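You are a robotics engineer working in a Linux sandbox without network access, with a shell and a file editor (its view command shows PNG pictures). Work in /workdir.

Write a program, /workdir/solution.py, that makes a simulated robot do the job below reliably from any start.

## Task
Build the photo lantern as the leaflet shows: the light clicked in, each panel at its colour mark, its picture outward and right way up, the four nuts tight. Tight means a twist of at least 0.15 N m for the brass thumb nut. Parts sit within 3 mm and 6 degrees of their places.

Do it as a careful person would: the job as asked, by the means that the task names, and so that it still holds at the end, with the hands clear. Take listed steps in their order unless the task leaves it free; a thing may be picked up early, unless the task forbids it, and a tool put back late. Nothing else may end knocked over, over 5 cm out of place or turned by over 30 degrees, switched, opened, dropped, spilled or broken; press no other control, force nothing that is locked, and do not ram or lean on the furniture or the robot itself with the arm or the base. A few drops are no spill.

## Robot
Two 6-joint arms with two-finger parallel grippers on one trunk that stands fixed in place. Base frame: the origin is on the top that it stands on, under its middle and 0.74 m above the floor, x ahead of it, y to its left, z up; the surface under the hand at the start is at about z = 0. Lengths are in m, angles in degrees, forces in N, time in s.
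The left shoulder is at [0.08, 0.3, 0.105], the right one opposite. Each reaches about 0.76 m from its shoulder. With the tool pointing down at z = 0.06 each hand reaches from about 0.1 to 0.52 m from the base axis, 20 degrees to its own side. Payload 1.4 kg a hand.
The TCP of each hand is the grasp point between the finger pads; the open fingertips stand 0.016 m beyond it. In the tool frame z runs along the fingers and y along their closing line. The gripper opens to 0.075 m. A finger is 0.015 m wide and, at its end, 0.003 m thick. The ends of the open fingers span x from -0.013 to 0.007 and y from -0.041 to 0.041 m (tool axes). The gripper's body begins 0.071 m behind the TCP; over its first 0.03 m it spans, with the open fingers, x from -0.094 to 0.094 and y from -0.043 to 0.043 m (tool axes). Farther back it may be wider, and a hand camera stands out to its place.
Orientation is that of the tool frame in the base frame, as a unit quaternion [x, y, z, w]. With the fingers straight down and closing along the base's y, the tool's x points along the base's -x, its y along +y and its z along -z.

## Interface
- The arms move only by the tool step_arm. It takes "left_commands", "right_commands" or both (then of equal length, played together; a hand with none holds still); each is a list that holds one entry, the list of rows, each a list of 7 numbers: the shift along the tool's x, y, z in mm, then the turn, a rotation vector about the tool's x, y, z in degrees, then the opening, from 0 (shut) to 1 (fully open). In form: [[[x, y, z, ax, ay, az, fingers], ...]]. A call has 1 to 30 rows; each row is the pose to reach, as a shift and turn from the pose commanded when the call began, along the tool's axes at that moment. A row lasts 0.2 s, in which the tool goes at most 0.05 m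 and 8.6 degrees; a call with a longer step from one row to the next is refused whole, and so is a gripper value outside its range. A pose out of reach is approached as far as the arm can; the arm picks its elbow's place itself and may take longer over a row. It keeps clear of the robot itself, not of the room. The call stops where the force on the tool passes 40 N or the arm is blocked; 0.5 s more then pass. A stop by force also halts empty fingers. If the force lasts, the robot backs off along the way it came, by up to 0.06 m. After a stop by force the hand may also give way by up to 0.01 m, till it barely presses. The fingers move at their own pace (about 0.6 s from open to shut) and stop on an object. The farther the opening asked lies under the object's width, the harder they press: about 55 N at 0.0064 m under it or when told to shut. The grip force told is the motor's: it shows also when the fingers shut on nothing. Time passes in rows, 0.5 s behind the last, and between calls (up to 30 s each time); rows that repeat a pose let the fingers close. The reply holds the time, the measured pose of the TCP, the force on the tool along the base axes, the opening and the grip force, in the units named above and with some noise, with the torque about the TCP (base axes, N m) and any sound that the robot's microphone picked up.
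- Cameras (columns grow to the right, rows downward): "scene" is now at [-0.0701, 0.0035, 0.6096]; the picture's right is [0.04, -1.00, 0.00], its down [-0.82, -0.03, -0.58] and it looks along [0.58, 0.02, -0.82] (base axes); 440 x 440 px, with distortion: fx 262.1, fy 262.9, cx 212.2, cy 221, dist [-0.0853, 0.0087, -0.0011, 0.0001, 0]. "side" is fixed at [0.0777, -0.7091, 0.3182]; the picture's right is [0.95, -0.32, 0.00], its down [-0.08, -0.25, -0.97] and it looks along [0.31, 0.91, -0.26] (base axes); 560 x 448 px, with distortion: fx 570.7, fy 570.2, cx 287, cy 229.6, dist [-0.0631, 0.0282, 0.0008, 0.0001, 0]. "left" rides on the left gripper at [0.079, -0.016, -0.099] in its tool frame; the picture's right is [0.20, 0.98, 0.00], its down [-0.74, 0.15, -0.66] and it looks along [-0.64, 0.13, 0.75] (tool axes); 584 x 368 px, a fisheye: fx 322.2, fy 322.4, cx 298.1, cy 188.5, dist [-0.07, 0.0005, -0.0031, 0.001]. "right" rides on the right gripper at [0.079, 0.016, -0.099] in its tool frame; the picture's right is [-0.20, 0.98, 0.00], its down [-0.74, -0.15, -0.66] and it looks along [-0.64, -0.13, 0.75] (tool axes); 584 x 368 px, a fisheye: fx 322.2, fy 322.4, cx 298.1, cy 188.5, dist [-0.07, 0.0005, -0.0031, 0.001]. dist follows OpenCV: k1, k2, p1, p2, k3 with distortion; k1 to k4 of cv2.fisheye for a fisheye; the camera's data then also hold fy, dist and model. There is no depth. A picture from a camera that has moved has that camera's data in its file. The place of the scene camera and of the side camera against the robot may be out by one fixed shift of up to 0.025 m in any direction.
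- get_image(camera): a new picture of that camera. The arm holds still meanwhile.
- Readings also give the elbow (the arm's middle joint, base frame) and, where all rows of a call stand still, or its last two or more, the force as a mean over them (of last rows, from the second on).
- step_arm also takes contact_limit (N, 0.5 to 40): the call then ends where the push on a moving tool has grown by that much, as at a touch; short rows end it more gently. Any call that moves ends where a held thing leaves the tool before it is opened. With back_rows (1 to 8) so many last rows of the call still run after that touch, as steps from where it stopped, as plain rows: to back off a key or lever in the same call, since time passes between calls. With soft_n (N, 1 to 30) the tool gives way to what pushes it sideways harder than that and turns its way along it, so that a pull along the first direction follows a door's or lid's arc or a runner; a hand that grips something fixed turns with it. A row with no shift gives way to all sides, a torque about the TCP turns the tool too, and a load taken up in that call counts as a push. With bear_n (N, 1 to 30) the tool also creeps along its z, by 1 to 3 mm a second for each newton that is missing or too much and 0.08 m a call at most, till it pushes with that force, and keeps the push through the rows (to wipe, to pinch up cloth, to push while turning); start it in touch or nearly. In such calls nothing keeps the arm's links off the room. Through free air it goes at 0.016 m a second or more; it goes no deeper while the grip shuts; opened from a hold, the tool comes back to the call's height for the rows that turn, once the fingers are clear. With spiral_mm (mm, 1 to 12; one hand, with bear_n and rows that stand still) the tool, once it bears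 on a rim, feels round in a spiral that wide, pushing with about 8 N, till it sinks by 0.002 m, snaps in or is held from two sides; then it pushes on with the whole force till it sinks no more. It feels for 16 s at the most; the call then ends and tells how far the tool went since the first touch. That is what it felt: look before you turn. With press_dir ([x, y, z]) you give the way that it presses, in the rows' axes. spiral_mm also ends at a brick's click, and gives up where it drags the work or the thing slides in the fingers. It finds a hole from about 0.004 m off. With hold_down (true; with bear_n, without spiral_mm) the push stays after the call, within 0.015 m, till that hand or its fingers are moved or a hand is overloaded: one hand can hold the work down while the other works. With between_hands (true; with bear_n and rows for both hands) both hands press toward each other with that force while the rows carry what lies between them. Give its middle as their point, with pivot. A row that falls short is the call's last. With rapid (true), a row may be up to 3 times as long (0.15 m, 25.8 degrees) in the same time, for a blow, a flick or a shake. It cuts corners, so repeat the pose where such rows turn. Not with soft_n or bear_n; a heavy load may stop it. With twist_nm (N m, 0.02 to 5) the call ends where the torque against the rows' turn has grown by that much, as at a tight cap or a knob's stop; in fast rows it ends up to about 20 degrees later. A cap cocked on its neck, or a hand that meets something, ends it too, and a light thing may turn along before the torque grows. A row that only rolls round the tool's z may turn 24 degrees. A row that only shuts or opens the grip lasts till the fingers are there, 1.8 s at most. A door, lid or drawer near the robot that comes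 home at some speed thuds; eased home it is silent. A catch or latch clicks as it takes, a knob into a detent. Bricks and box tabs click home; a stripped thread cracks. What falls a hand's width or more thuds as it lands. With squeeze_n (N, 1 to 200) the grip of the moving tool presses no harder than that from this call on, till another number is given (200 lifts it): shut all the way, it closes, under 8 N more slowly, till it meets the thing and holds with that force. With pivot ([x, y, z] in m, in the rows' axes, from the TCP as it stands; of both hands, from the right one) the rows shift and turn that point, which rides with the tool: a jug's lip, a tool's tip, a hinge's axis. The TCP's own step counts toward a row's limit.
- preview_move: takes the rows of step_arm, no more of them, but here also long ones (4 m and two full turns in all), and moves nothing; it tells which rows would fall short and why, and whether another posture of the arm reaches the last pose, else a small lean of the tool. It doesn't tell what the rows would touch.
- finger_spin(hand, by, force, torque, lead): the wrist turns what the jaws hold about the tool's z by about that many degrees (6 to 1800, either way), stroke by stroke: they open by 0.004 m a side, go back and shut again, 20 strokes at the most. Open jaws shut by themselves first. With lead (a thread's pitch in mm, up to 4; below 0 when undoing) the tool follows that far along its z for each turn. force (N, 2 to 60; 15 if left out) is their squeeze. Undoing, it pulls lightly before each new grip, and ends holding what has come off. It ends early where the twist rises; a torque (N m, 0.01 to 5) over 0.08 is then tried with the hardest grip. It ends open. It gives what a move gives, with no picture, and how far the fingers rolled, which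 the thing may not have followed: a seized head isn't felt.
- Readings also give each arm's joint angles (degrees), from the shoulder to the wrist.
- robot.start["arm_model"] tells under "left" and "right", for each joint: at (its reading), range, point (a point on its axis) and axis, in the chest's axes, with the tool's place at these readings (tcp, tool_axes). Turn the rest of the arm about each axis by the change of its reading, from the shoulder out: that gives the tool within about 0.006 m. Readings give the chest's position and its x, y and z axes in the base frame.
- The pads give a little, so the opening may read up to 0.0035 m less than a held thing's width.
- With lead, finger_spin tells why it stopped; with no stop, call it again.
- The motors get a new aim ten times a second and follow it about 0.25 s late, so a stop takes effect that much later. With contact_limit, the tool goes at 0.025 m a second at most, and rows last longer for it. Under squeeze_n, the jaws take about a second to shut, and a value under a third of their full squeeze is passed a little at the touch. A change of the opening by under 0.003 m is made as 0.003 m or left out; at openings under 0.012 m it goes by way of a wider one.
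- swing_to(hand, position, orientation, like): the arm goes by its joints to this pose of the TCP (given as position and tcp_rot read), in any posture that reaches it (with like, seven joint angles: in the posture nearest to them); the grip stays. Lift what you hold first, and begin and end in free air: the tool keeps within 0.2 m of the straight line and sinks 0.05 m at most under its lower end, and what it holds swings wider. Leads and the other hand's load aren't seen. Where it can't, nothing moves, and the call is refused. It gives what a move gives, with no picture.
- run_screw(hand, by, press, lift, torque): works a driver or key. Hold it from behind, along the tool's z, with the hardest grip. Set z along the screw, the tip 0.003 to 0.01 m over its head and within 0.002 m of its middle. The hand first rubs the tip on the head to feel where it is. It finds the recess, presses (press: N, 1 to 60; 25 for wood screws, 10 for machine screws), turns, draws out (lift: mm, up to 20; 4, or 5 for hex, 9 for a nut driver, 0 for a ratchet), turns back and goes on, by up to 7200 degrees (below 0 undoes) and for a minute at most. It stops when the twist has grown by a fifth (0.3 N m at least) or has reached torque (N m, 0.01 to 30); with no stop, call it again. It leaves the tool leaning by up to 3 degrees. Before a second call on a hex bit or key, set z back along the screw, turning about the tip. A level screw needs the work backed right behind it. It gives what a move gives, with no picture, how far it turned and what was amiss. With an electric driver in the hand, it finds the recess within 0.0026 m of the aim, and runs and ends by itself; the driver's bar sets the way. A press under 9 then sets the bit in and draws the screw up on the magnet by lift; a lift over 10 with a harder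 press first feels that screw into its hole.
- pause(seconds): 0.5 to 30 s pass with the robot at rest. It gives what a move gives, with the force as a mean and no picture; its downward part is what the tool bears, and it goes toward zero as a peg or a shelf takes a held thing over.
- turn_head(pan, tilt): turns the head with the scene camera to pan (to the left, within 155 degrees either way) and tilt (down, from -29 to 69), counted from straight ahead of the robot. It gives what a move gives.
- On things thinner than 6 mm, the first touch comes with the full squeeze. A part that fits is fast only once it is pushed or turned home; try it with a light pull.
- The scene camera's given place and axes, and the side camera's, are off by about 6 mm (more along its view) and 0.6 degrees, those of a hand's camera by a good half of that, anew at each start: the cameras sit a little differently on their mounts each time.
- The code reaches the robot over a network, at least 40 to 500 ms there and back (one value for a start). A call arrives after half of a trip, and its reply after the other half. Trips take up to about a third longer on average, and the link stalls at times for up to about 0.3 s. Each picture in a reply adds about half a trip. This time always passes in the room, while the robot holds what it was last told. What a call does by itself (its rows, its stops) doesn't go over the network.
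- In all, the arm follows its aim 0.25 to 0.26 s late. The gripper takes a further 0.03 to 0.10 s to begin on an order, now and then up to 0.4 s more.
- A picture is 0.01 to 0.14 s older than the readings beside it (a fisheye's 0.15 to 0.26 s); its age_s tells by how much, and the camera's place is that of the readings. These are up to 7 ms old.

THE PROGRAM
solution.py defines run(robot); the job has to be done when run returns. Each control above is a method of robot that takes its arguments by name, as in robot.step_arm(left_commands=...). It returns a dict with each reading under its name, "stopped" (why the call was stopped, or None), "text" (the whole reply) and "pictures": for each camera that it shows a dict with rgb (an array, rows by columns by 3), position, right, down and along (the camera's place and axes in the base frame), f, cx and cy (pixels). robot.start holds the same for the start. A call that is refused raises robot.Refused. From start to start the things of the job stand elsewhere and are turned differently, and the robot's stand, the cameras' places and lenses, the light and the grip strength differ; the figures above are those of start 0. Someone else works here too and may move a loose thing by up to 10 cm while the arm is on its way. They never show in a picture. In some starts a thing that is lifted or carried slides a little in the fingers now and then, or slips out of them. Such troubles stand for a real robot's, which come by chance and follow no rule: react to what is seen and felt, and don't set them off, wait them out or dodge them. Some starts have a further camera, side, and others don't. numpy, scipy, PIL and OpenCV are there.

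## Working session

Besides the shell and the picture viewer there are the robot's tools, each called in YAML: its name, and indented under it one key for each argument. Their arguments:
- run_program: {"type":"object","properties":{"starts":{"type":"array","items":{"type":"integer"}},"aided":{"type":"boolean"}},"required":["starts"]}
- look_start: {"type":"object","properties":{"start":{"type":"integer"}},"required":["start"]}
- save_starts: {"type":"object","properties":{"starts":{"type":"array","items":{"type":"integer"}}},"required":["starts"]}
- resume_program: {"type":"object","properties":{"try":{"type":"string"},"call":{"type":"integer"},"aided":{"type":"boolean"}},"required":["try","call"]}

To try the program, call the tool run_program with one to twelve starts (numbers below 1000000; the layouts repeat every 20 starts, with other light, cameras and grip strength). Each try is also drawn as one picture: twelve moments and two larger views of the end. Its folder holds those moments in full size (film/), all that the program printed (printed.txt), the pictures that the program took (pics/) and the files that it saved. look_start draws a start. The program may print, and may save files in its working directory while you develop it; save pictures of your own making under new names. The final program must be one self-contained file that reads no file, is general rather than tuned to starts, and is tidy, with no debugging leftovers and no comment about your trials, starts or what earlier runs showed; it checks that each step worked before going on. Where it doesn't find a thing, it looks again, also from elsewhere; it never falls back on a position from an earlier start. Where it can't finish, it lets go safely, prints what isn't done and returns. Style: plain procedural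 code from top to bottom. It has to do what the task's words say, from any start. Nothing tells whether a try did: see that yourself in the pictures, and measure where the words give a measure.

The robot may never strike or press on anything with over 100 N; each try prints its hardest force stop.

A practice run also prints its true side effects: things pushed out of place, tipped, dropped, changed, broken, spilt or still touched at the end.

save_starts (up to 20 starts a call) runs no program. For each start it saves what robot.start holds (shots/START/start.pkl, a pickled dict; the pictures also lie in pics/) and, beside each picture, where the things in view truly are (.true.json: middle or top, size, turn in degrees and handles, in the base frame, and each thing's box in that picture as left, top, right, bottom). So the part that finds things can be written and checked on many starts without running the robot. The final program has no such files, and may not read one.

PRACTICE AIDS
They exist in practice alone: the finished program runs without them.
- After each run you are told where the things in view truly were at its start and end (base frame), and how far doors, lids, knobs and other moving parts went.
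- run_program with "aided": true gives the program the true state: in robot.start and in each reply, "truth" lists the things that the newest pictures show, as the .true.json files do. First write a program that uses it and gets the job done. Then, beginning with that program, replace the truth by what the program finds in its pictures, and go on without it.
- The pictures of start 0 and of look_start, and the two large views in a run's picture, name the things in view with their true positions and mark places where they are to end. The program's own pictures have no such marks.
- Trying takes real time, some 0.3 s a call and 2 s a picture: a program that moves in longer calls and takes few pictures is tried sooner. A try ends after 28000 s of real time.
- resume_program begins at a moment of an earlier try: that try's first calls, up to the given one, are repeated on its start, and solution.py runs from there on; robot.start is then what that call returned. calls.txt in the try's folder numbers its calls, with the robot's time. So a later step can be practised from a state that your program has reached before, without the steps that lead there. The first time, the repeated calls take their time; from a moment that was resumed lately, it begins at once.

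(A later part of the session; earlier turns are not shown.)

```bash
cd /workdir && cat src/find.py src/seek.py
```

```text
# ---------------------------------------------------------------- finding the kit

def colour_masks(pic):
    """Where a picture shows each of the four colours of the marks and panels."""
    hue, saturation, light = cv2.split(cv2.cvtColor(pic["rgb"], cv2.COLOR_RGB2HSV).astype(int))
    masks = {"green": (hue > 38) & (hue < 88) & (saturation > 70),
             "blue": (hue > 98) & (hue < 130) & (saturation > 70),
             "red": ((hue < 6) | (hue > 170)) & (saturation > 140),
             "yellow": (hue > 18) & (hue < 33) & (saturation > 165)}
    return {colour: (mask & (light > 25)).astype(np.float32) for colour, mask in masks.items()}


def mark_score(masks, pixels_of):
    """How well the four colour marks match, where pixels_of gives the pixels of a point of the base."""
    total = 0
    for colour, yaw in SIDES.items():
        mask = cv2.GaussianBlur(masks[colour], (0, 0), 1.2)
        on = sum(sample(mask, pixels_of(turn(yaw) @ (55.4, y, 26))) for y in np.linspace(-18, 18, 5)) / 5
        off = sum(sample(mask, pixels_of(turn(yaw) @ (x, y, 26))) for x in (36, 76) for y in (-10, 10)) / 4
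        total = total + np.sqrt(np.maximum(on - off, 0))
    return total


def kit_in_scene(pic):
    """The base's pose in the robot's frame, roughly, from the head's camera; None if it isn't seen."""
    back, masks = inv(stated_pose(pic)), colour_masks(pic)
    grid = np.stack([*np.meshgrid(np.arange(120, 560, 4.0), np.arange(-300, 300, 4.0))], -1)
    grid = np.dstack([grid, 0 * grid[..., 0]])
    best = (1.6, None)
    for yaw in range(-42, 43, 6):
        score = mark_score(masks, lambda p: project(pic, carry(back, grid + turn(yaw) @ p)))
        if score.max() > best[0]:
            best = (score.max(), pose(grid.reshape(-1, 3)[score.argmax()], turn(yaw)))
    log("kit in scene", best[0], None if best[1] is None else six(best[1]))  #DBG
    return best[1]


def align_scene(pic):
    """The kit's pose in the head's camera, from the edges of the board and the base."""
    T = inv(stated_pose(pic)) @ link["kit in scene"]
    views = [(pic, shape, lambda x: T @ nudge(x), []) for shape in (board_shape(), base_shape())]
    x, _, share, _ = fit(views, (8, 8, 12, 0.8, 0.8, 2), wide=True)
    log("   scene", share, x)  #DBG
    if share > 0.5:
        link["kit in scene"] = link["kit in scene"] @ nudge(x)
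    return inv(stated_pose(pic)) @ link["kit in scene"]


def spot_base(pic):
    """Takes in where the colour marks lie in a hand's picture, however far from where they were expected."""
    hand = pic["hand"]
    shifts = np.stack(np.meshgrid(np.arange(-110, 111, 2.0), np.arange(-110, 111, 2.0)), -1)
    T = in_camera(hand, "base")
    score = mark_score(colour_masks(pic), lambda p: project(pic, carry(T, p)) + shifts)
    log("spot", hand, score.max(), shifts.reshape(-1, 2)[score.argmax()])  #DBG
    if score.max() < 1.8:
        return False
    found = project(pic, carry(T, (0, 0, 26))) + shifts.reshape(-1, 2)[score.argmax()]
    for noise in (20.0, 5.0):
        def pixel(x):
            return project(pic, carry(in_camera(hand, "base", x), (0, 0, 26)))
        H = linearise(pixel, blocks_between(hand, "base"))
        condition(H, H @ belief["P"] @ H.T + noise ** 2 * np.eye(2), found - pixel(belief["x"]), np.zeros((2, 2)))
    return True


def sight_fingers(pic):
    """Learns from the open fingers in its picture how a hand's camera sits on its mount."""
    hand = pic["hand"]
    put("fingers", pose(), (0.5, 0.2, 0.5, 0.1, 0.1, 0.1), hand, open_fingers_shape(arms[hand]["gap"]))
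    shape = things["fingers"]["shape"]
    T = in_camera(hand, "fingers")
    H = linearise(lambda x: six(inv(T) @ in_camera(hand, "fingers", x)), [hand + " mount", "fingers"])
    del things["fingers"]
    S = H @ belief["P"] @ H.T
    L = np.linalg.cholesky(S)
    z, cov, share, count = fit([(pic, shape, lambda z: T @ nudge(L @ z), [])], np.ones(6), reaches=(6, 4, 2), wide=True)
    log("   fingers", hand, share, count, L @ z)  #DBG
    if share > 0.75:
        condition(H, S, L @ z, L @ cov @ L.T)
    return share > 0.75


def calibrate(hand):
    """Learns an arm's errors from several views of the base."""
    side = SIDE_OF[hand]
    ahead = bearing(hand, (0, 0))
    good, mounted = 0, sight_fingers(dict(link["robot"].start["pictures"][hand], hand=hand))
    for yaw, lean, spin, distance in ((0, 20, 0, 300), (10, 30, -45, 290), (-10, 30, 50, 290), (5, 14, 0, 250)):
        T = view_pose(hand, (0, 0, 26), facing(ahead + yaw * side, lean, spin * side), distance, 20)
        T[2, 3] = max(T[2, 3], 185)
        q, margin = reach(hand, T)
        if margin < 1:
            continue
        travel(hand, q)
        pic = look(hand)
        mounted = mounted or sight_fingers(pic)
        if good or spot_base(pic):
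            good += bool(sight([pic], "base"))
            sight([pic], "board")
    log("calibrated", hand, good, *[value(hand + k) for k in (" mount", " joints", " foot")], value("kit"))  #DBG
    if good < 2:
        raise Failed("the base wasn't found with the %s hand's camera" % hand)


def find_kit(robot):
    set_up_arms(robot)
    for gaze in (None, (0, 55), (0, 42), (25, 52), (-25, 52)):
        if gaze:
            robot.turn_head(pan=gaze[0], tilt=gaze[1])
        pic = dict((robot.get_image(camera="scene") if gaze else robot.start)["pictures"]["scene"])
        kit = kit_in_scene(pic)
        if kit is not None:
            break
    else:
        raise Failed("the lantern's base wasn't found")
    link["kit in scene"] = kit
    align_scene(pic)
    set_up_belief(kit)
    put("base", pose(), np.full(6, 0.01), shape=base_shape(), middle=(0, 0, 50))
    put("board", pose(), (0.3, 0.3, 0.1, 0.03, 0.03, 0.1), shape=board_shape())
    put("room", pose(), np.zeros(6), shape=room_shape())
    put("robot", from_robot(), np.zeros(6), shape=robot_shape())
    for name, pin in zip(POSTS, PINS):
        put(name, pose((*pin, MAT_TOP)), (0.8, 0.8, 0.2, 0.4, 0.4, 2), None, KINDS["post"]["shape"], (0, 0, 45))
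    for name, stand in zip(PANELS, STANDS):
        put(name, pose((*stand, MAT_TOP), turn(180)), (1.2, 2, 0.2, 0.2, 2, 1), None, KINDS["panel"]["shape"], (0, 0, 10))
    for hand in HANDS:
        now = tool(hand)
        glide(hand, pose(now[:3, 3] + (-6, 0, 45), rot((0, -12, 0)) @ now[:3, :3]), 20)
        follow(hand, joint_path(hand, arms[hand]["goal"], rest_joints(hand)))
    for hand in HANDS:
        calibrate(hand)
        rest(hand)
    put("robot", from_robot(), np.zeros(6))


# ---------------------------------------------------------------- finding the loose parts

# The parts that have no known place, as the pins and the stands are for the posts and the panels.
loose = []
CELL, MAP_HEIGHT = 2.0, 16.0
MAP = np.stack(np.meshgrid(np.arange(-260, 240, CELL), np.arange(-470, 471, CELL), indexing="ij"), -1)


def table_map(pic, T):
    """A picture with the kit at T in its camera, redrawn as a map of the table: red, green and blue."""
    image = sample(pic["rgb"], project(pic, carry(T, np.dstack([MAP, np.full(MAP.shape[:2], MAP_HEIGHT)]))))
    return cv2.split(image.astype(np.float32) + 6)


def shifted(image, x, y):
    return sample(image, np.indices(image.shape).transpose(1, 2, 0)[..., ::-1] + np.array([y, x]) / CELL)


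def blob_score(image, radius, around):
    """How far round spots stand out from nearly all their surroundings."""
    outside = np.sort([shifted(cv2.GaussianBlur(image, (0, 0), 1.2), x, y) for x, y in ring(0, 0, around, 10)], 0)
    return cv2.GaussianBlur(image, (0, 0), radius / CELL / 2) - outside[-3]


def nut_score(red, green, blue):
    brass = (green - blue) / (green + blue) * np.clip((red / green - 1) * 8, 0, 1) * np.clip(green / red * 5 - 2, 0, 1)
    return blob_score(brass, 9, 20) / 0.16, 0 * red


def light_score(red, green, blue):
    white = np.log(np.minimum(green, blue))
    return blob_score(np.maximum(white, np.median(white[90:200, 80:390])), 17, 33) / 0.3, 0 * red


def roof_score(red, green, blue):
    """How well a brown square, at its best turn, stands out along its rim."""
    brown = cv2.GaussianBlur(np.minimum((red - green) / (red + green), (green - blue) / (green + blue)), (0, 0), 1)
    scores = []
    for yaw in range(0, 90, 5):
        rim = [(R @ (54, y), R @ (66, y)) for R in (turn(yaw + k * 90)[:2, :2] for k in range(4)) for y in (-45, 0, 45)]
        total = sum(np.clip((shifted(brown, *a) - shifted(brown, *b)) / 0.05, -0.5, 1) for a, b in rim)
        scores.append(cv2.GaussianBlur(total / 7, (0, 0), 1.5))
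    return np.max(scores, 0), np.argmax(scores, 0) * 5.0


# For each kind of loose part: its score, the height of what is seen of it, and its least distance to another.
LOOKS = {"roof": (roof_score, 6, 90), "light": (light_score, 19, 40), "nut": (nut_score, 13, 21)}


def ground_at(kind, x, y, margin=0.0):
    """The height of what a kind of part would lie on: the table, the mat, the base or the roof."""
    if max(abs(x), abs(y)) < 60 + margin and kind not in ("nut", "roof"):
        return BASE_TOP
    if max(abs(x), abs(y)) < 60 + margin and kind == "nut" and "roof" not in loose:
        return ROOF_TOP
    return MAT_TOP if abs(x - 22.2) < 135 + margin and abs(y) < 320 + margin else 0.0


def ways_to_lie(kind, x, y, yaw):
    """The poses in which a part seen at x, y can rest, the usual one first."""
    lies = [pose(R=turn(yaw))]
    if kind == "post":
        lies += [pose((0, 0, 10), turn(yaw) @ rot((0, 90, 0))) @ pose((0, 0, -POST_HEIGHT / 2))]
    if kind == "panel":
        lies = [pose((0, 0, 1.5), turn(yaw) @ rot((0, -90, 0))) @ pose((0, 0, -PANEL_HEIGHT / 2))]
    if kind == "nut":
        lies += [pose((0, 0, NUT_HEIGHT), rot((180, 0, 0)))]
        lies += [pose((0, 0, 11.4), turn(way) @ rot((0, slope, 0))) @ pose((0, 0, -middle))
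                 for slope, middle in ((90, 10), (52.5, 10.9)) for way in range(0, 360, 30)]
    levels = dict.fromkeys(ground_at(kind, x, y, margin) for margin in ((20,) if kind == "roof" else (0, 8, -8)))
    return [pose((x, y, z)) @ lie for lie in lies for z in levels]


def put_loose(name, T):
    """Notes a part as lying at about T; it is surer of its height and slope than of its place."""
    kind = kind_of(name)
    shape = KINDS[kind]["shape"]
    middle = shape["centre"] if KINDS[kind]["flat"] else (0, 0, 5 if kind == "roof" else 10)
    x, y, _ = carry(T, middle)
    uneven = ground_at(kind, x, y, shape["radius"] / 2) != ground_at(kind, x, y, -shape["radius"] / 2)
    slope = 4 if uneven or KINDS[kind]["flat"] and tilt_of(T) > 25 else 0.4
    spin = 3 if kind in ("roof", "post", "panel") else 10 if abs(T[2, 2]) < 0.8 else 0.1
    put(name, T, along_axes(T, (4, 4, slope / 2, slope, slope, spin)), None, shape, middle)


def known_in(T):
    return {name: (thing["shape"], T @ place_of(name)) for name, thing in things.items() if name not in BOUNDS}


def spots_by_colour(pic, T, kind):
    score_of, height, apart = LOOKS[kind]
    score, yaw = score_of(*table_map(pic, T))
    known, eye = all_but(known_in(T)), inv(T)[:3, 3]
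    spots = []
    while score.max() > 1 and len(spots) < 8:
        cell = np.unravel_index(score.argmax(), score.shape)
        way = (*MAP[cell], MAP_HEIGHT) - eye
        for level in (ROOF_TOP, BASE_TOP, MAT_TOP, 0):
            point = eye + way * (level + height - eye[2]) / way[2]
            if ground_at(kind, *point[:2], 3) >= level:
                break
        around = carry(T, np.c_[ring(*point[:2], height / 2, 8), np.full(8, point[2])])
        shown = in_picture(pic, project(pic, around)) & ~hidden(around, known, margin=1)
        if shown.sum() > 3 and room_at(point[None], "room") > 0 and room_at(point[None], "robot") > -20:
            spots.append(np.r_[point[:2], yaw[cell], score[cell]])
        score[np.linalg.norm(MAP - MAP[cell], axis=2) < apart] = 0
    return spots


def spots_by_edges(pic, T, kind):
    """Slides a part's edges, in each way that it can lie, over squares of the table; known parts are blanked out."""
    shape, parts = KINDS[kind]["shape"], all_but(known_in(T), "board", "base")
    rows, columns = pic["rgb"].shape[:2]
    pixels = np.stack(np.meshgrid(np.arange(1, columns, 2), np.arange(1, rows, 2)), -1)
    free = ~hidden(rays(pic, pixels) * 2000, parts, margin=2).reshape(pixels.shape[:2])
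    maps = edge_maps(pic, 1.2) * cv2.resize(free.astype(np.float32), (columns, rows))
    square = np.stack(np.meshgrid(*[np.arange(-29, 30, 2.0)] * 2), -1).reshape(-1, 2)
    spots = []
    for x, y in np.stack(np.meshgrid(np.arange(-210, 151, 60), np.arange(-390, 391, 60)), -1).reshape(-1, 2):
        if not in_picture(pic, project(pic, carry(T, [(x, y, MAT_TOP)])), -30)[0]:
            continue
        for yaw in range(0, 180, 6):
            for lie in ways_to_lie(kind, x, y, yaw):
                E = visible_pieces(pic, shape, T @ lie, [])
                if len(E) < 30 or tilt_of(lie) < 25 and (yaw >= 90 or yaw % 18):
                    continue
                E = E[:: len(E) // 70 + 1]
                uv, _, normal, _ = piece_geometry(pic, E, T @ lie)
                moves = [project(pic, carry(T @ pose(d) @ lie, E[:, :3])) - uv for d in np.eye(3)[:2]]
                at = (uv + 0.5 + np.tensordot(square, moves, 1)).astype(int)
                way = np.round(np.arctan2(normal[:, 1], normal[:, 0]) * 8 / np.pi).astype(int) % 8
                score = maps[way, at[..., 1].clip(0, rows - 1), at[..., 0].clip(0, columns - 1)].mean(1)
                spots.append(np.r_[square[score.argmax()] + (x, y), yaw, score.max()])
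    best = []
    for spot in sorted(spots, key=lambda spot: -spot[3])[:200]:
        if spot[3] > 0.03 and all(np.hypot(*(spot - each)[:2]) > 30 for each in best):
            best.append(spot)
    return best


def spots_in(pic, T, kind):
    """The places (x, y, turn, score) at which a kind of part seems to lie, the likeliest first."""
    spots = (spots_by_colour if kind in LOOKS else spots_by_edges)(pic, T, kind)
    log("   spots", kind, np.array(spots[:5]))  #DBG
    return spots


def overview():
    """Swings both arms aside and takes a picture with the head's camera; gives it with the kit's pose in it."""
    for hand in HANDS:
        rest(hand, 40)
    pic = dict(link["robot"].get_image(camera="scene")["pictures"]["scene"])
    return pic, align_scene(pic)


def survey(name):
    """Notes where the head's camera shows the loose parts; gives the likely spots for the named one."""
    pic, T = overview()
    names = [name] + [part for part in loose if part != name]
    for part in names:
        things.pop(part, None)
    spots = {}
    for kind in KINDS:
        sought = [part for part in names if kind_of(part) == kind]
        spots[kind] = spots_in(pic, T, kind) if sought else []
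        for part, spot in zip(sought, spots[kind]):
            put_loose(part, ways_to_lie(kind, *spot[:3])[0])
    return spots[kind_of(name)]


def inspect(name, poses):
    """Looks closely whether a part lies in one of these poses, and notes the best."""
    put_loose(name, poses[0])
    target = carry(poses[0], things[name]["shape"]["centre"])
    for hand in nearest_hands(target):
        rest(other(hand))
        if not go_and_watch(hand, target, [name], (), np.array([135, 165, 205, 255, 315]) + things[name]["shape"]["radius"]):
            continue
        pic = look(hand)
        sight([pic], "board")
        blockers = all_but(blockers_for(hand), name)
        shares = []
        for T in poses:
            put_loose(name, T)
            shares.append(match([(pic, blockers)], name)[0])
        log("   inspect", name, int(np.argmax(shares)), np.sort(shares)[::-1][:4])  #DBG
        put_loose(name, poses[int(np.argmax(shares))])
        if max(shares) > 0.55 and sight([pic], name):
            return True
    return False


def view_from(hand, target):
    """A picture of the table round target from a hand's camera, with the kit's pose in it; None if out of reach."""
    rest(other(hand))
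    for lean, away in ((12, 270), (25, 290), (40, 310), (55, 330)):
        try:
            travel(hand, view_pose(hand, target, facing(bearing(hand, target), lean), away), OPEN)
        except Failed:
            continue
        pic = look(hand)
        sight([pic], "board")
        return pic, inv(tool(hand) @ mount_of(hand))


def locate(name, again):
    """Finds a loose part: where it last was, with the head's camera, or else with the hands' from all round."""
    kind = kind_of(name)
    if again and name in things and inspect(name, [lifted(place_of(name), height) for height in (0, 4, 8, 13)]):
        return
    for target in (None, (-60, -170), (-60, 170), (70, -130), (70, 130), (-30, -330), (-30, 330), (-140, 0), (0, 0)):
        if target is None:
            spots = survey(name)
        else:
            things.pop(name, None)
            view = view_from(nearest_hands(target)[0], np.array([*target, MAT_TOP]))
            spots = spots_in(*view, kind) if view else []
        for spot in spots[:4 if kind in LOOKS else 2]:
            for part in loose:
                if kind_of(part) == kind and part in things and np.hypot(*(place_of(part)[:2, 3] - spot[:2])) < 12:
                    del things[part]
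            if inspect(name, ways_to_lie(kind, *spot[:3])):
                return
    things.pop(name, None)
    raise Failed("the %s wasn't found" % name)


def panels_by_colour():
    """Tells the panels apart with the head's camera and, while a doubt is left, with the hands'."""
    face = np.array([(0, y, z) for y in np.linspace(-36, 36, 19) for z in np.linspace(20, 85, 17)])
    counts = np.zeros((len(PANELS), len(SIDES)))
    for target in (None, (60, -150, 60), (60, -260, 60)):
        view = overview() if target is None else view_from("right", np.array(target))
        if view:
            pic, T = view
            masks = colour_masks(pic)
            parts = known_in(T)
            for k, name in enumerate(PANELS):
                points = carry(parts[name][1], face)
                uv = project(pic, points)
                shown = in_picture(pic, uv) & ~hidden(points, all_but(parts, name), margin=2)
                counts[k] += [sample(masks[colour], uv[None])[0, shown].sum() for colour in SIDES]
        shares = counts / (counts.sum(1, keepdims=True) + 15)
        log("panel colours", shares.ravel())  #DBG
        colours_found = linear_sum_assignment(-shares)[1]
        if np.sort(shares[range(len(PANELS)), colours_found])[1] > 0.55:
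            return {list(SIDES)[k]: name for k, name in zip(colours_found, PANELS)}
    raise Failed("the panels' colours couldn't be told apart")
```

```bash
cd /workdir && cat src/hold.py
```

```text
# ---------------------------------------------------------------- picking up and fitting in

PAD = np.array([-2.0, 0.0, 7.5])
# Heights over an opening: to carry a part there, and to line it up.
CARRY, HOVER = 22.0, 3.5
# How far a part may have slid in the fingers, along the tool's axes, and the base in its frame.
SLIDE = np.array([7.0, 0.3, 7.0, 0.5, 7.0, 0.5])
BASE_PLAY = np.array([0.5, 0.5, 0.03, 0.03, 0.03, 0.4])
GROUND = ("board", "room")
# Bearings of a hand's fingers against that of its arm, the best first.
ASIDE = np.array([0, 20, -20, 40, -40, 60, -60, 80, -80, 100, -100])
# The hands and poses with which the part now in work was gripped; a new attempt prefers others.
tried = []


def grip(point, yaw, lean):
    """The tool's pose, in a part's frame, with its pads at point."""
    return pose(point, facing(yaw, lean)) @ pose(-PAD)


def ease_at(hand, stops, gap, around, close, least):
    """How easily a hand takes some poses: 1 with ample reach and room. It gives up once that is under least."""
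    score, joints = 1.0, []
    for T in stops:
        q, margin = reach(hand, T)
        joints.append(q)
        score = min(score, margin / 5)
        if score <= least:
            return score
    for q in joints:
        score = min(score, clearance(hand, q, gap, around, close, False) / 9)
        if score <= least:
            break
    return score


def choose_grip(name, options, fall, close, least=0.25):
    """The first of the options (hand, grip, goal) with reach, room and a view at both ends, or else the best."""
    start, around, kind = place_of(name), fixtures(), KINDS[kind_of(name)]
    gap = kind["width"] + min(kind["spare"], 12)
    best = (least, None)
    for hand, G, goal in options:
        stops = [start @ G, lifted(start @ G, kind["rise"]), goal @ G, lifted(goal @ G, fall),
                 lifted(goal @ G, fall / 2), lifted(start @ G, kind["rise"] / 2)]
        score = ease_at(hand, stops, gap, around, (name, *close), best[0])
        if score > best[0]:
            score = min(score, 0.3 + len(in_view(hand, reach(hand, stops[1])[0], name)) / 50)
            score *= 0.6 ** sum(hand == used and np.abs(difference(stops[0], T)).max() < 14 for used, T in tried)
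        if score > best[0]:
            best = (score, (hand, G, goal))
            if score >= 1:
                break
    if best[1] is None:
        raise Failed("no way was found to hold the %s" % name)
    tried.append((best[1][0], start @ best[1][1]))
    log("grip", name, best[0], best[1][0], "fingers", (start @ best[1][1])[:3, 2], best[1][1][:3, 3])  #DBG
    return best[1]


def take_hold(hand, name, point):
    """Notes a thing as held at its point: the pads centre it and square it to themselves."""
    flat = KINDS[kind_of(name)]["flat"]
    things[name].update(start=place_of(name), width=arms[hand]["gap"])
    X = inv(tool(hand)) @ place_of(name)
    across = X[1, :3]
    if flat:
        k = np.abs(across).argmax()
        squared = np.eye(3)[k] * np.sign(across[k])
    else:
        squared = unit(across * (1, 1, 0))
    R = X[:3, :3] @ rot(np.degrees(np.cross(squared, across)))
    log("   held at", carry(X, point), "gap", arms[hand]["gap"], np.degrees(np.cross(squared, across)))  #DBG
    T = pose(carry(X, point) * (1, 0, 1), R) @ pose(-np.array(point))
    put(name, T, along_axes(T, (1.5, 0.25, 1.5, 0.4, 1.5, 0.4 if flat else 1.5)), hand, middle=point)


def pick(hand, name, G):
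    """Grips and lifts a thing, looking at it from above and again between the fingers."""
    kind = KINDS[kind_of(name)]
    width, rise, narrow, doubt = kind["width"], kind["rise"], kind["width"] + kind["spare"], doubt_of(name, kind["doubt"])
    rest(other(hand), 40 * (place_of(name)[1, 3] * SIDE_OF[hand] < 0))
    above = need(hand, lifted(place_of(name) @ G, rise), reach(hand, place_of(name) @ G)[0])
    around = obstacles(hand)
    wide = [gap for gap in (OPEN, (OPEN + narrow) / 2) if clearance(hand, above, gap, around, [name]) > 10]
    travel(hand, above, (wide + [narrow])[0])
    loosen(name, doubt)
    if not observe([hand], name, doubt=doubt * 9):
        raise Failed("the %s wasn't where it had been" % name)
    for tolerance in (2.4, 3.2, 4.0):
        glide(hand, lifted(place_of(name) @ G, rise), jaws=narrow)
        glide(hand, lifted(place_of(name) @ G, rise * 0.45), 7)
        learn_sag(hand, 0.7)
        glide(hand, place_of(name) @ G, 5)
        learn_sag(hand, 0.3)
        loosen(name, doubt / 9)
        if sight([look(hand)], name, doubt * 4) == 0:
            break
        log("   arrived", difference(place_of(name) @ G, tool(hand)))  #DBG
        if np.linalg.norm(difference(place_of(name) @ G, tool(hand))[:3]) < tolerance:
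            set_jaws(hand, 0)
            if max(width - 4.5, 0.4) < arms[hand]["gap"] < width + 1.5:
                take_hold(hand, name, carry(G, PAD))
                draw_off(hand, 28)
                return check_hold(name)
            log("   bad gap", arms[hand]["gap"])  #DBG
            set_jaws(hand, narrow)
            break
    draw_off(hand, rise)
    raise Failed("the %s wasn't gripped" % name)


def holding(name, T):
    """The tool's pose that puts the held thing at T."""
    return T @ inv(in_holder(name))


def check_hold(name):
    gap, width = arms[holder(name)]["gap"], things[name]["width"]
    if gap < max(width - 3, width / 2):
        raise Failed("the %s left the fingers" % name)


def measure_held(name, others=()):
    """Looks with both cameras at how the held thing lies in the fingers, and at the things it is to meet."""
    hand = holder(name)
    check_hold(name)
    loosen(name, doubt_of(name, SLIDE / 7))
    if not observe((hand, other(hand)), name, *others, doubt=doubt_of(name, SLIDE)):
        raise Failed("the %s isn't seen in the fingers" % name)


def bring(name, goal, height, others, later=()):
    """Takes the held thing to a height over its goal, and has the other hand watch it there."""
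    hand = holder(name)
    if np.linalg.norm(off_goal(name, goal)[:2]) < 12:
        glide(hand, holding(name, lifted(goal, height + CARRY)), 7)
    else:
        travel(hand, holding(name, lifted(goal, height + CARRY)))
    check_hold(name)
    later = [*later, *(need(hand, holding(name, lifted(goal, z))) for z in (height / 2, 0))]
    go_and_watch(other(hand), goal[:3, 3] + (0, 0, height + 10), [name, *others], later)
    measure_held(name, [thing for thing in others if thing != "base"])


def ramp_to(hand, q, gain):
    """Comes down to q the same way each time, so that friction leaves the same lag, and learns that lag."""
    arm = arms[hand]
    rise = jacobian(hand, q)[2]
    ways = np.where(np.abs(rise) > 0.4, np.sign(rise), 1)
    aim = q + arm["sag"] - ways * FRICTION
    aims = [aim + ways * (0.8, 1, 1, 0.9, 0.9, 0.9) * k for k in (1, 1, 1, 0.75, 0.5, 0.25, 0, 0, 0)]
    arm["goal"] = q
    play(hand, in_rows(hand, arm["aim"], np.clip(aims, arm["limits"][:, 0] + 0.2, arm["limits"][:, 1] - 0.2)))
    arm["sag"] += gain * np.clip(q - arm["q"], -0.8, 0.8)


def off_goal(name, T, point=(0, 0, 0)):
    return carry(place_of(name), point) - carry(T, point)


def depth_in(name, T, point=(0, 0, 0)):
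    """How far a point of the held thing is down in the opening at T; 0 if it is beside it."""
    off = off_goal(name, T, point)
    log("   depth", off, arms[holder(name)]["force"])  #DBG
    return -off[2] if np.hypot(off[0], off[1]) < 4 else 0.0


def sink(name, goal, points, tolerance, depth, others=()):
    """Brings points of the held thing just over their places at goal(), and lowers it by the shoulder alone.

    The other joints stay stuck where they are, so the thing comes down where it was measured.
    Returns how far it went in."""
    hand = holder(name)
    arm = arms[hand]
    points = np.array(points, float)
    shoulder = np.eye(6)[1]
    for n in range(18):
        q = need(hand, holding(name, goal()))
        shoulder_up = shoulder / jacobian(hand, q, carry(in_holder(name), points[0]))[2, 1]
        ramp_to(hand, q + shoulder_up * (HOVER + 2 * (n < 2)), max(0.8 / (1 + 0.4 * n), 0.25))
        if n == 1:
            measure_held(name, others)
        down = tool_at(hand, arm["q"] + shoulder * (q - arm["q"])) @ in_holder(name)
        miss = (carry(down, points) - carry(goal(), points)) @ goal()[:3, :2]
        log("   home", n, miss.ravel(), "z", off_goal(name, goal(), points[0])[2].round(1))  #DBG
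        if n > 1 and (np.abs(miss) < np.array(tolerance) * (1 + n / 16)).all():
            break
    way = shoulder_up * (off_goal(name, goal(), points[0])[2] + depth)
    arm["goal"] = arm["q"] - way
    play(hand, [arm["aim"] - way * k for k in (0.2, 0.4, 0.6, 0.8, 1, 1)])
    return depth_in(name, goal(), points[0])


def wiggle(name, T, size, spin, pivot=(0, 0, 0)):
    """Circles the held thing's aim round T, so that it can fall into a hole that it stands on."""
    hand = holder(name)
    path = [arms[hand]["goal"]]
    for k in range(25):
        r, a = min(1, (k + 1) / 8, (24 - k) / 5), k * np.pi / 4
        shake = pose(r * np.multiply(size, (np.cos(a), np.sin(a), 0)), turn(r * spin * np.sin(0.7 * a)))
        path.append(need(hand, holding(name, T @ pose(pivot) @ shake @ pose(-np.array(pivot))), path[-1]))
    follow(hand, path[1:])
    loosen("base", BASE_PLAY)


def enter(name, goal, points, tolerance, depth, enough, others=()):
    """Sinks the held thing into the opening at goal(), feeling round for it after a miss."""
    for attempt in range(5):
        if sink(name, goal, points, tolerance, depth, others) > enough:
            return
        wiggle(name, lifted(goal(), -depth), 2.5 + attempt / 2, 1.5)
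        if depth_in(name, goal(), points[0]) > enough:
            return
        glide(holder(name), holding(name, lifted(goal(), 9)))
    raise Failed("the %s didn't go in" % name)


def lower(name, T):
    """Lowers a held thing, which is guided, to T; wiggles it where it hangs."""
    hand = holder(name)
    stuck = 0
    while off_goal(name, T)[2] > 1.2 + 2.5 * stuck:
        if stuck == 4:
            raise Failed("the %s stuck on its way down" % name)
        level = max(off_goal(name, T)[2] - (18 if stuck else 32), 0)
        glide(hand, holding(name, lifted(T, level - 2.5)), 7)
        if off_goal(name, T)[2] - level > (3 if level else 1.2):
            stuck += 1
            wiggle(name, lifted(T, max(off_goal(name, T)[2] - 6, -3)), 1 + stuck / 2, 1.0 + stuck)
        log("   lower", level, difference(place_of(name), T), arms[hand]["force"], stuck)  #DBG


def press(hand, tip, force, rows=6):
    """Leans the joints' aims off their places so that a point of the tool pushes straight down with force."""
    arm = arms[hand]
    torques = np.degrees(jacobian(hand, arm["q"], tip)[2]) * -force / 1000
    aim = np.clip(arm["q"] + arm["sag"] + torques / STIFFNESS, arm["limits"][:, 0] + 0.2, arm["limits"][:, 1] - 0.2)
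    arm["goal"] = arm["q"].copy()
    play(hand, in_rows(hand, arm["aim"], np.linspace(arm["aim"], aim, rows + 1)[1:]))


def ease(hand):
    """Takes the aims back to where the joints are, so that the hand pushes on nothing."""
    arm = arms[hand]
    arm["goal"] = arm["q"].copy()
    play(hand, in_rows(hand, arm["aim"], np.linspace(arm["aim"], arm["q"] + arm["sag"], 4)[1:]))


def resting(name, R, spot):
    """The pose, with the axes R, in which a part touches the ground at spot."""
    shape = things[name]["shape"]
    return pose(spot - (*(R @ shape["centre"])[:2], (shape["points"] @ R[2]).min()), R)


def touch_down(name, goal):
    """Takes the held part to its goal on the mat, going on downward till it must have touched."""
    hand = holder(name)
    travel(hand, holding(name, lifted(goal, 25)))
    check_hold(name)
    observe([hand], name, doubt=doubt_of(name, SLIDE))
    glide(hand, holding(name, lifted(goal, 7)), 6)
    learn_sag(hand, 1.0)
    glide(hand, holding(name, lifted(goal, -4)), 2.5)
    log("   touch down", difference(place_of(name), goal), arms[hand]["force"])  #DBG


def let_go(name, sigma, rise, spare=10.0):
    """Opens the fingers a little and draws them off upward."""
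    hand = holder(name)
    ease(hand)
    put(name, place_of(name), sigma)
    loosen("base", BASE_PLAY)
    set_jaws(hand, things[name]["width"] + spare)
    draw_off(hand, rise)


def free_spots(name, hand):
    """The places on the mat, on a hand's own side, with the most room round them."""
    around = all_but(fixtures(), name, "board", *BOUNDS)
    size = things[name]["shape"]["radius"]
    spots = [np.array([x, y * SIDE_OF[hand], MAT_TOP]) for x in (-55, -25, -80) for y in (185, 150, 220, 255, 285)]
    room = [min(65, *(distance(carry(inv(T), [spot + (0, 0, 10)]), shape) - size for shape, T in around))
            for spot in spots]
    return [spots[k] for k in np.argsort(-np.array(room), kind="stable")[:3] if room[k] > 12 - size / 5]


def tipping_grips(name, end, change):
    """Ways to take a part by its middle and set it on a free spot with one end (1 or -1) tipped upward by change.

    A hand leans farthest both ways when it faces well aside of its arm, so that is how the part is set down."""
    start, kind = place_of(name), KINDS[kind_of(name)]
    options = []
    for hand in nearest_hands(start[:3, 3]):
        ahead = bearing(hand, start[:3, 3])
        if 25 < tilt_of(start) < 155:
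            yaws = [(heading(way * end * start[:3, 2]), way) for way in (-1, 1)]
        else:
            yaws = heading(start[:3, 0]) + np.arange(4) * 90 if kind["flat"] else ahead + ASIDE
            yaws = [(yaw, way) for yaw in yaws for way in ((-1, 1) if change else (1,))]
        for spot in free_spots(name, hand):
            for yaw, way in yaws:
                for last in ([8 + way * 44] if change else (22, 10, 32, 0, -12, 42)):
                    first, point = last - way * change, np.array([0, 0, kind["grip"]])
                    R = start[:3, :3].T @ facing(yaw, first)
                    for lean in (first, last):
                        up = R @ facing(0, lean)[2]
                        point += up * max(13.3 + lean / 40 - point @ up + (kind["shape"]["points"] @ up).min(), 0)
                    options += [(hand, pose(point, R) @ pose(-PAD),
                                 resting(name, facing(bearing(hand, spot) + off, last) @ R.T, spot))
                                for off in (65, -65, 80, -80) + (30, -30) * (not change)]
    return options


def set_aside(name):
    """Tips a part upward by up to a quarter turn, or else lays it where it can be taken better."""
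    tilt = tilt_of(place_of(name))
    if name in POSTS:
        changes = [(1, tilt - 6)] + [(-1, 174 - tilt)] * (tilt > 86)
    else:
        changes = [(1, tilt - 90 * (tilt > 135) - short) for short in (6, 14)]
    try:
        options = [option for change in changes if tilt > 25 for option in tipping_grips(name, *change)]
        hand, G, goal = choose_grip(name, options, 25, GROUND, 0.65)
    except Failed:
        hand, G, goal = choose_grip(name, tipping_grips(name, 1, 0), 25, GROUND)
    pick(hand, name, G)
    touch_down(name, goal)
    let_go(name, (2, 2, 1, 1, 1, 1), KINDS[kind_of(name)]["rise"] + 25 * (name in POSTS), 14)
    middle = carry(place_of(name), things[name]["shape"]["centre"])
    yaw = heading(place_of(name)[:3, 2 if 25 < tilt_of(goal) < 155 else 0])
    if not inspect(name, ways_to_lie(kind_of(name), *middle[:2], yaw)):
        raise Failed("the %s isn't where it was set down" % name)


def take(name, grips_for, fall, close):
    """Picks a part up, unless it is held, with one of the grips (hand, grip, goal) for the way it stands.

    One that has fallen over or stands out of reach is first set aside."""
    for attempt in range(6):
        if holder(name):
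            return
        start = place_of(name)
        try:
            least = 0.7 if name in NUTS and not attempt else 0.25
            hand, G, goal = choose_grip(name, grips_for(start) if tilt_of(start) < 25 else [], fall, close, least)
        except Failed:
            set_aside(name)
            continue
        things[name]["goal"] = goal
        return pick(hand, name, G)
    raise Failed("the %s couldn't be stood upright" % name)
```

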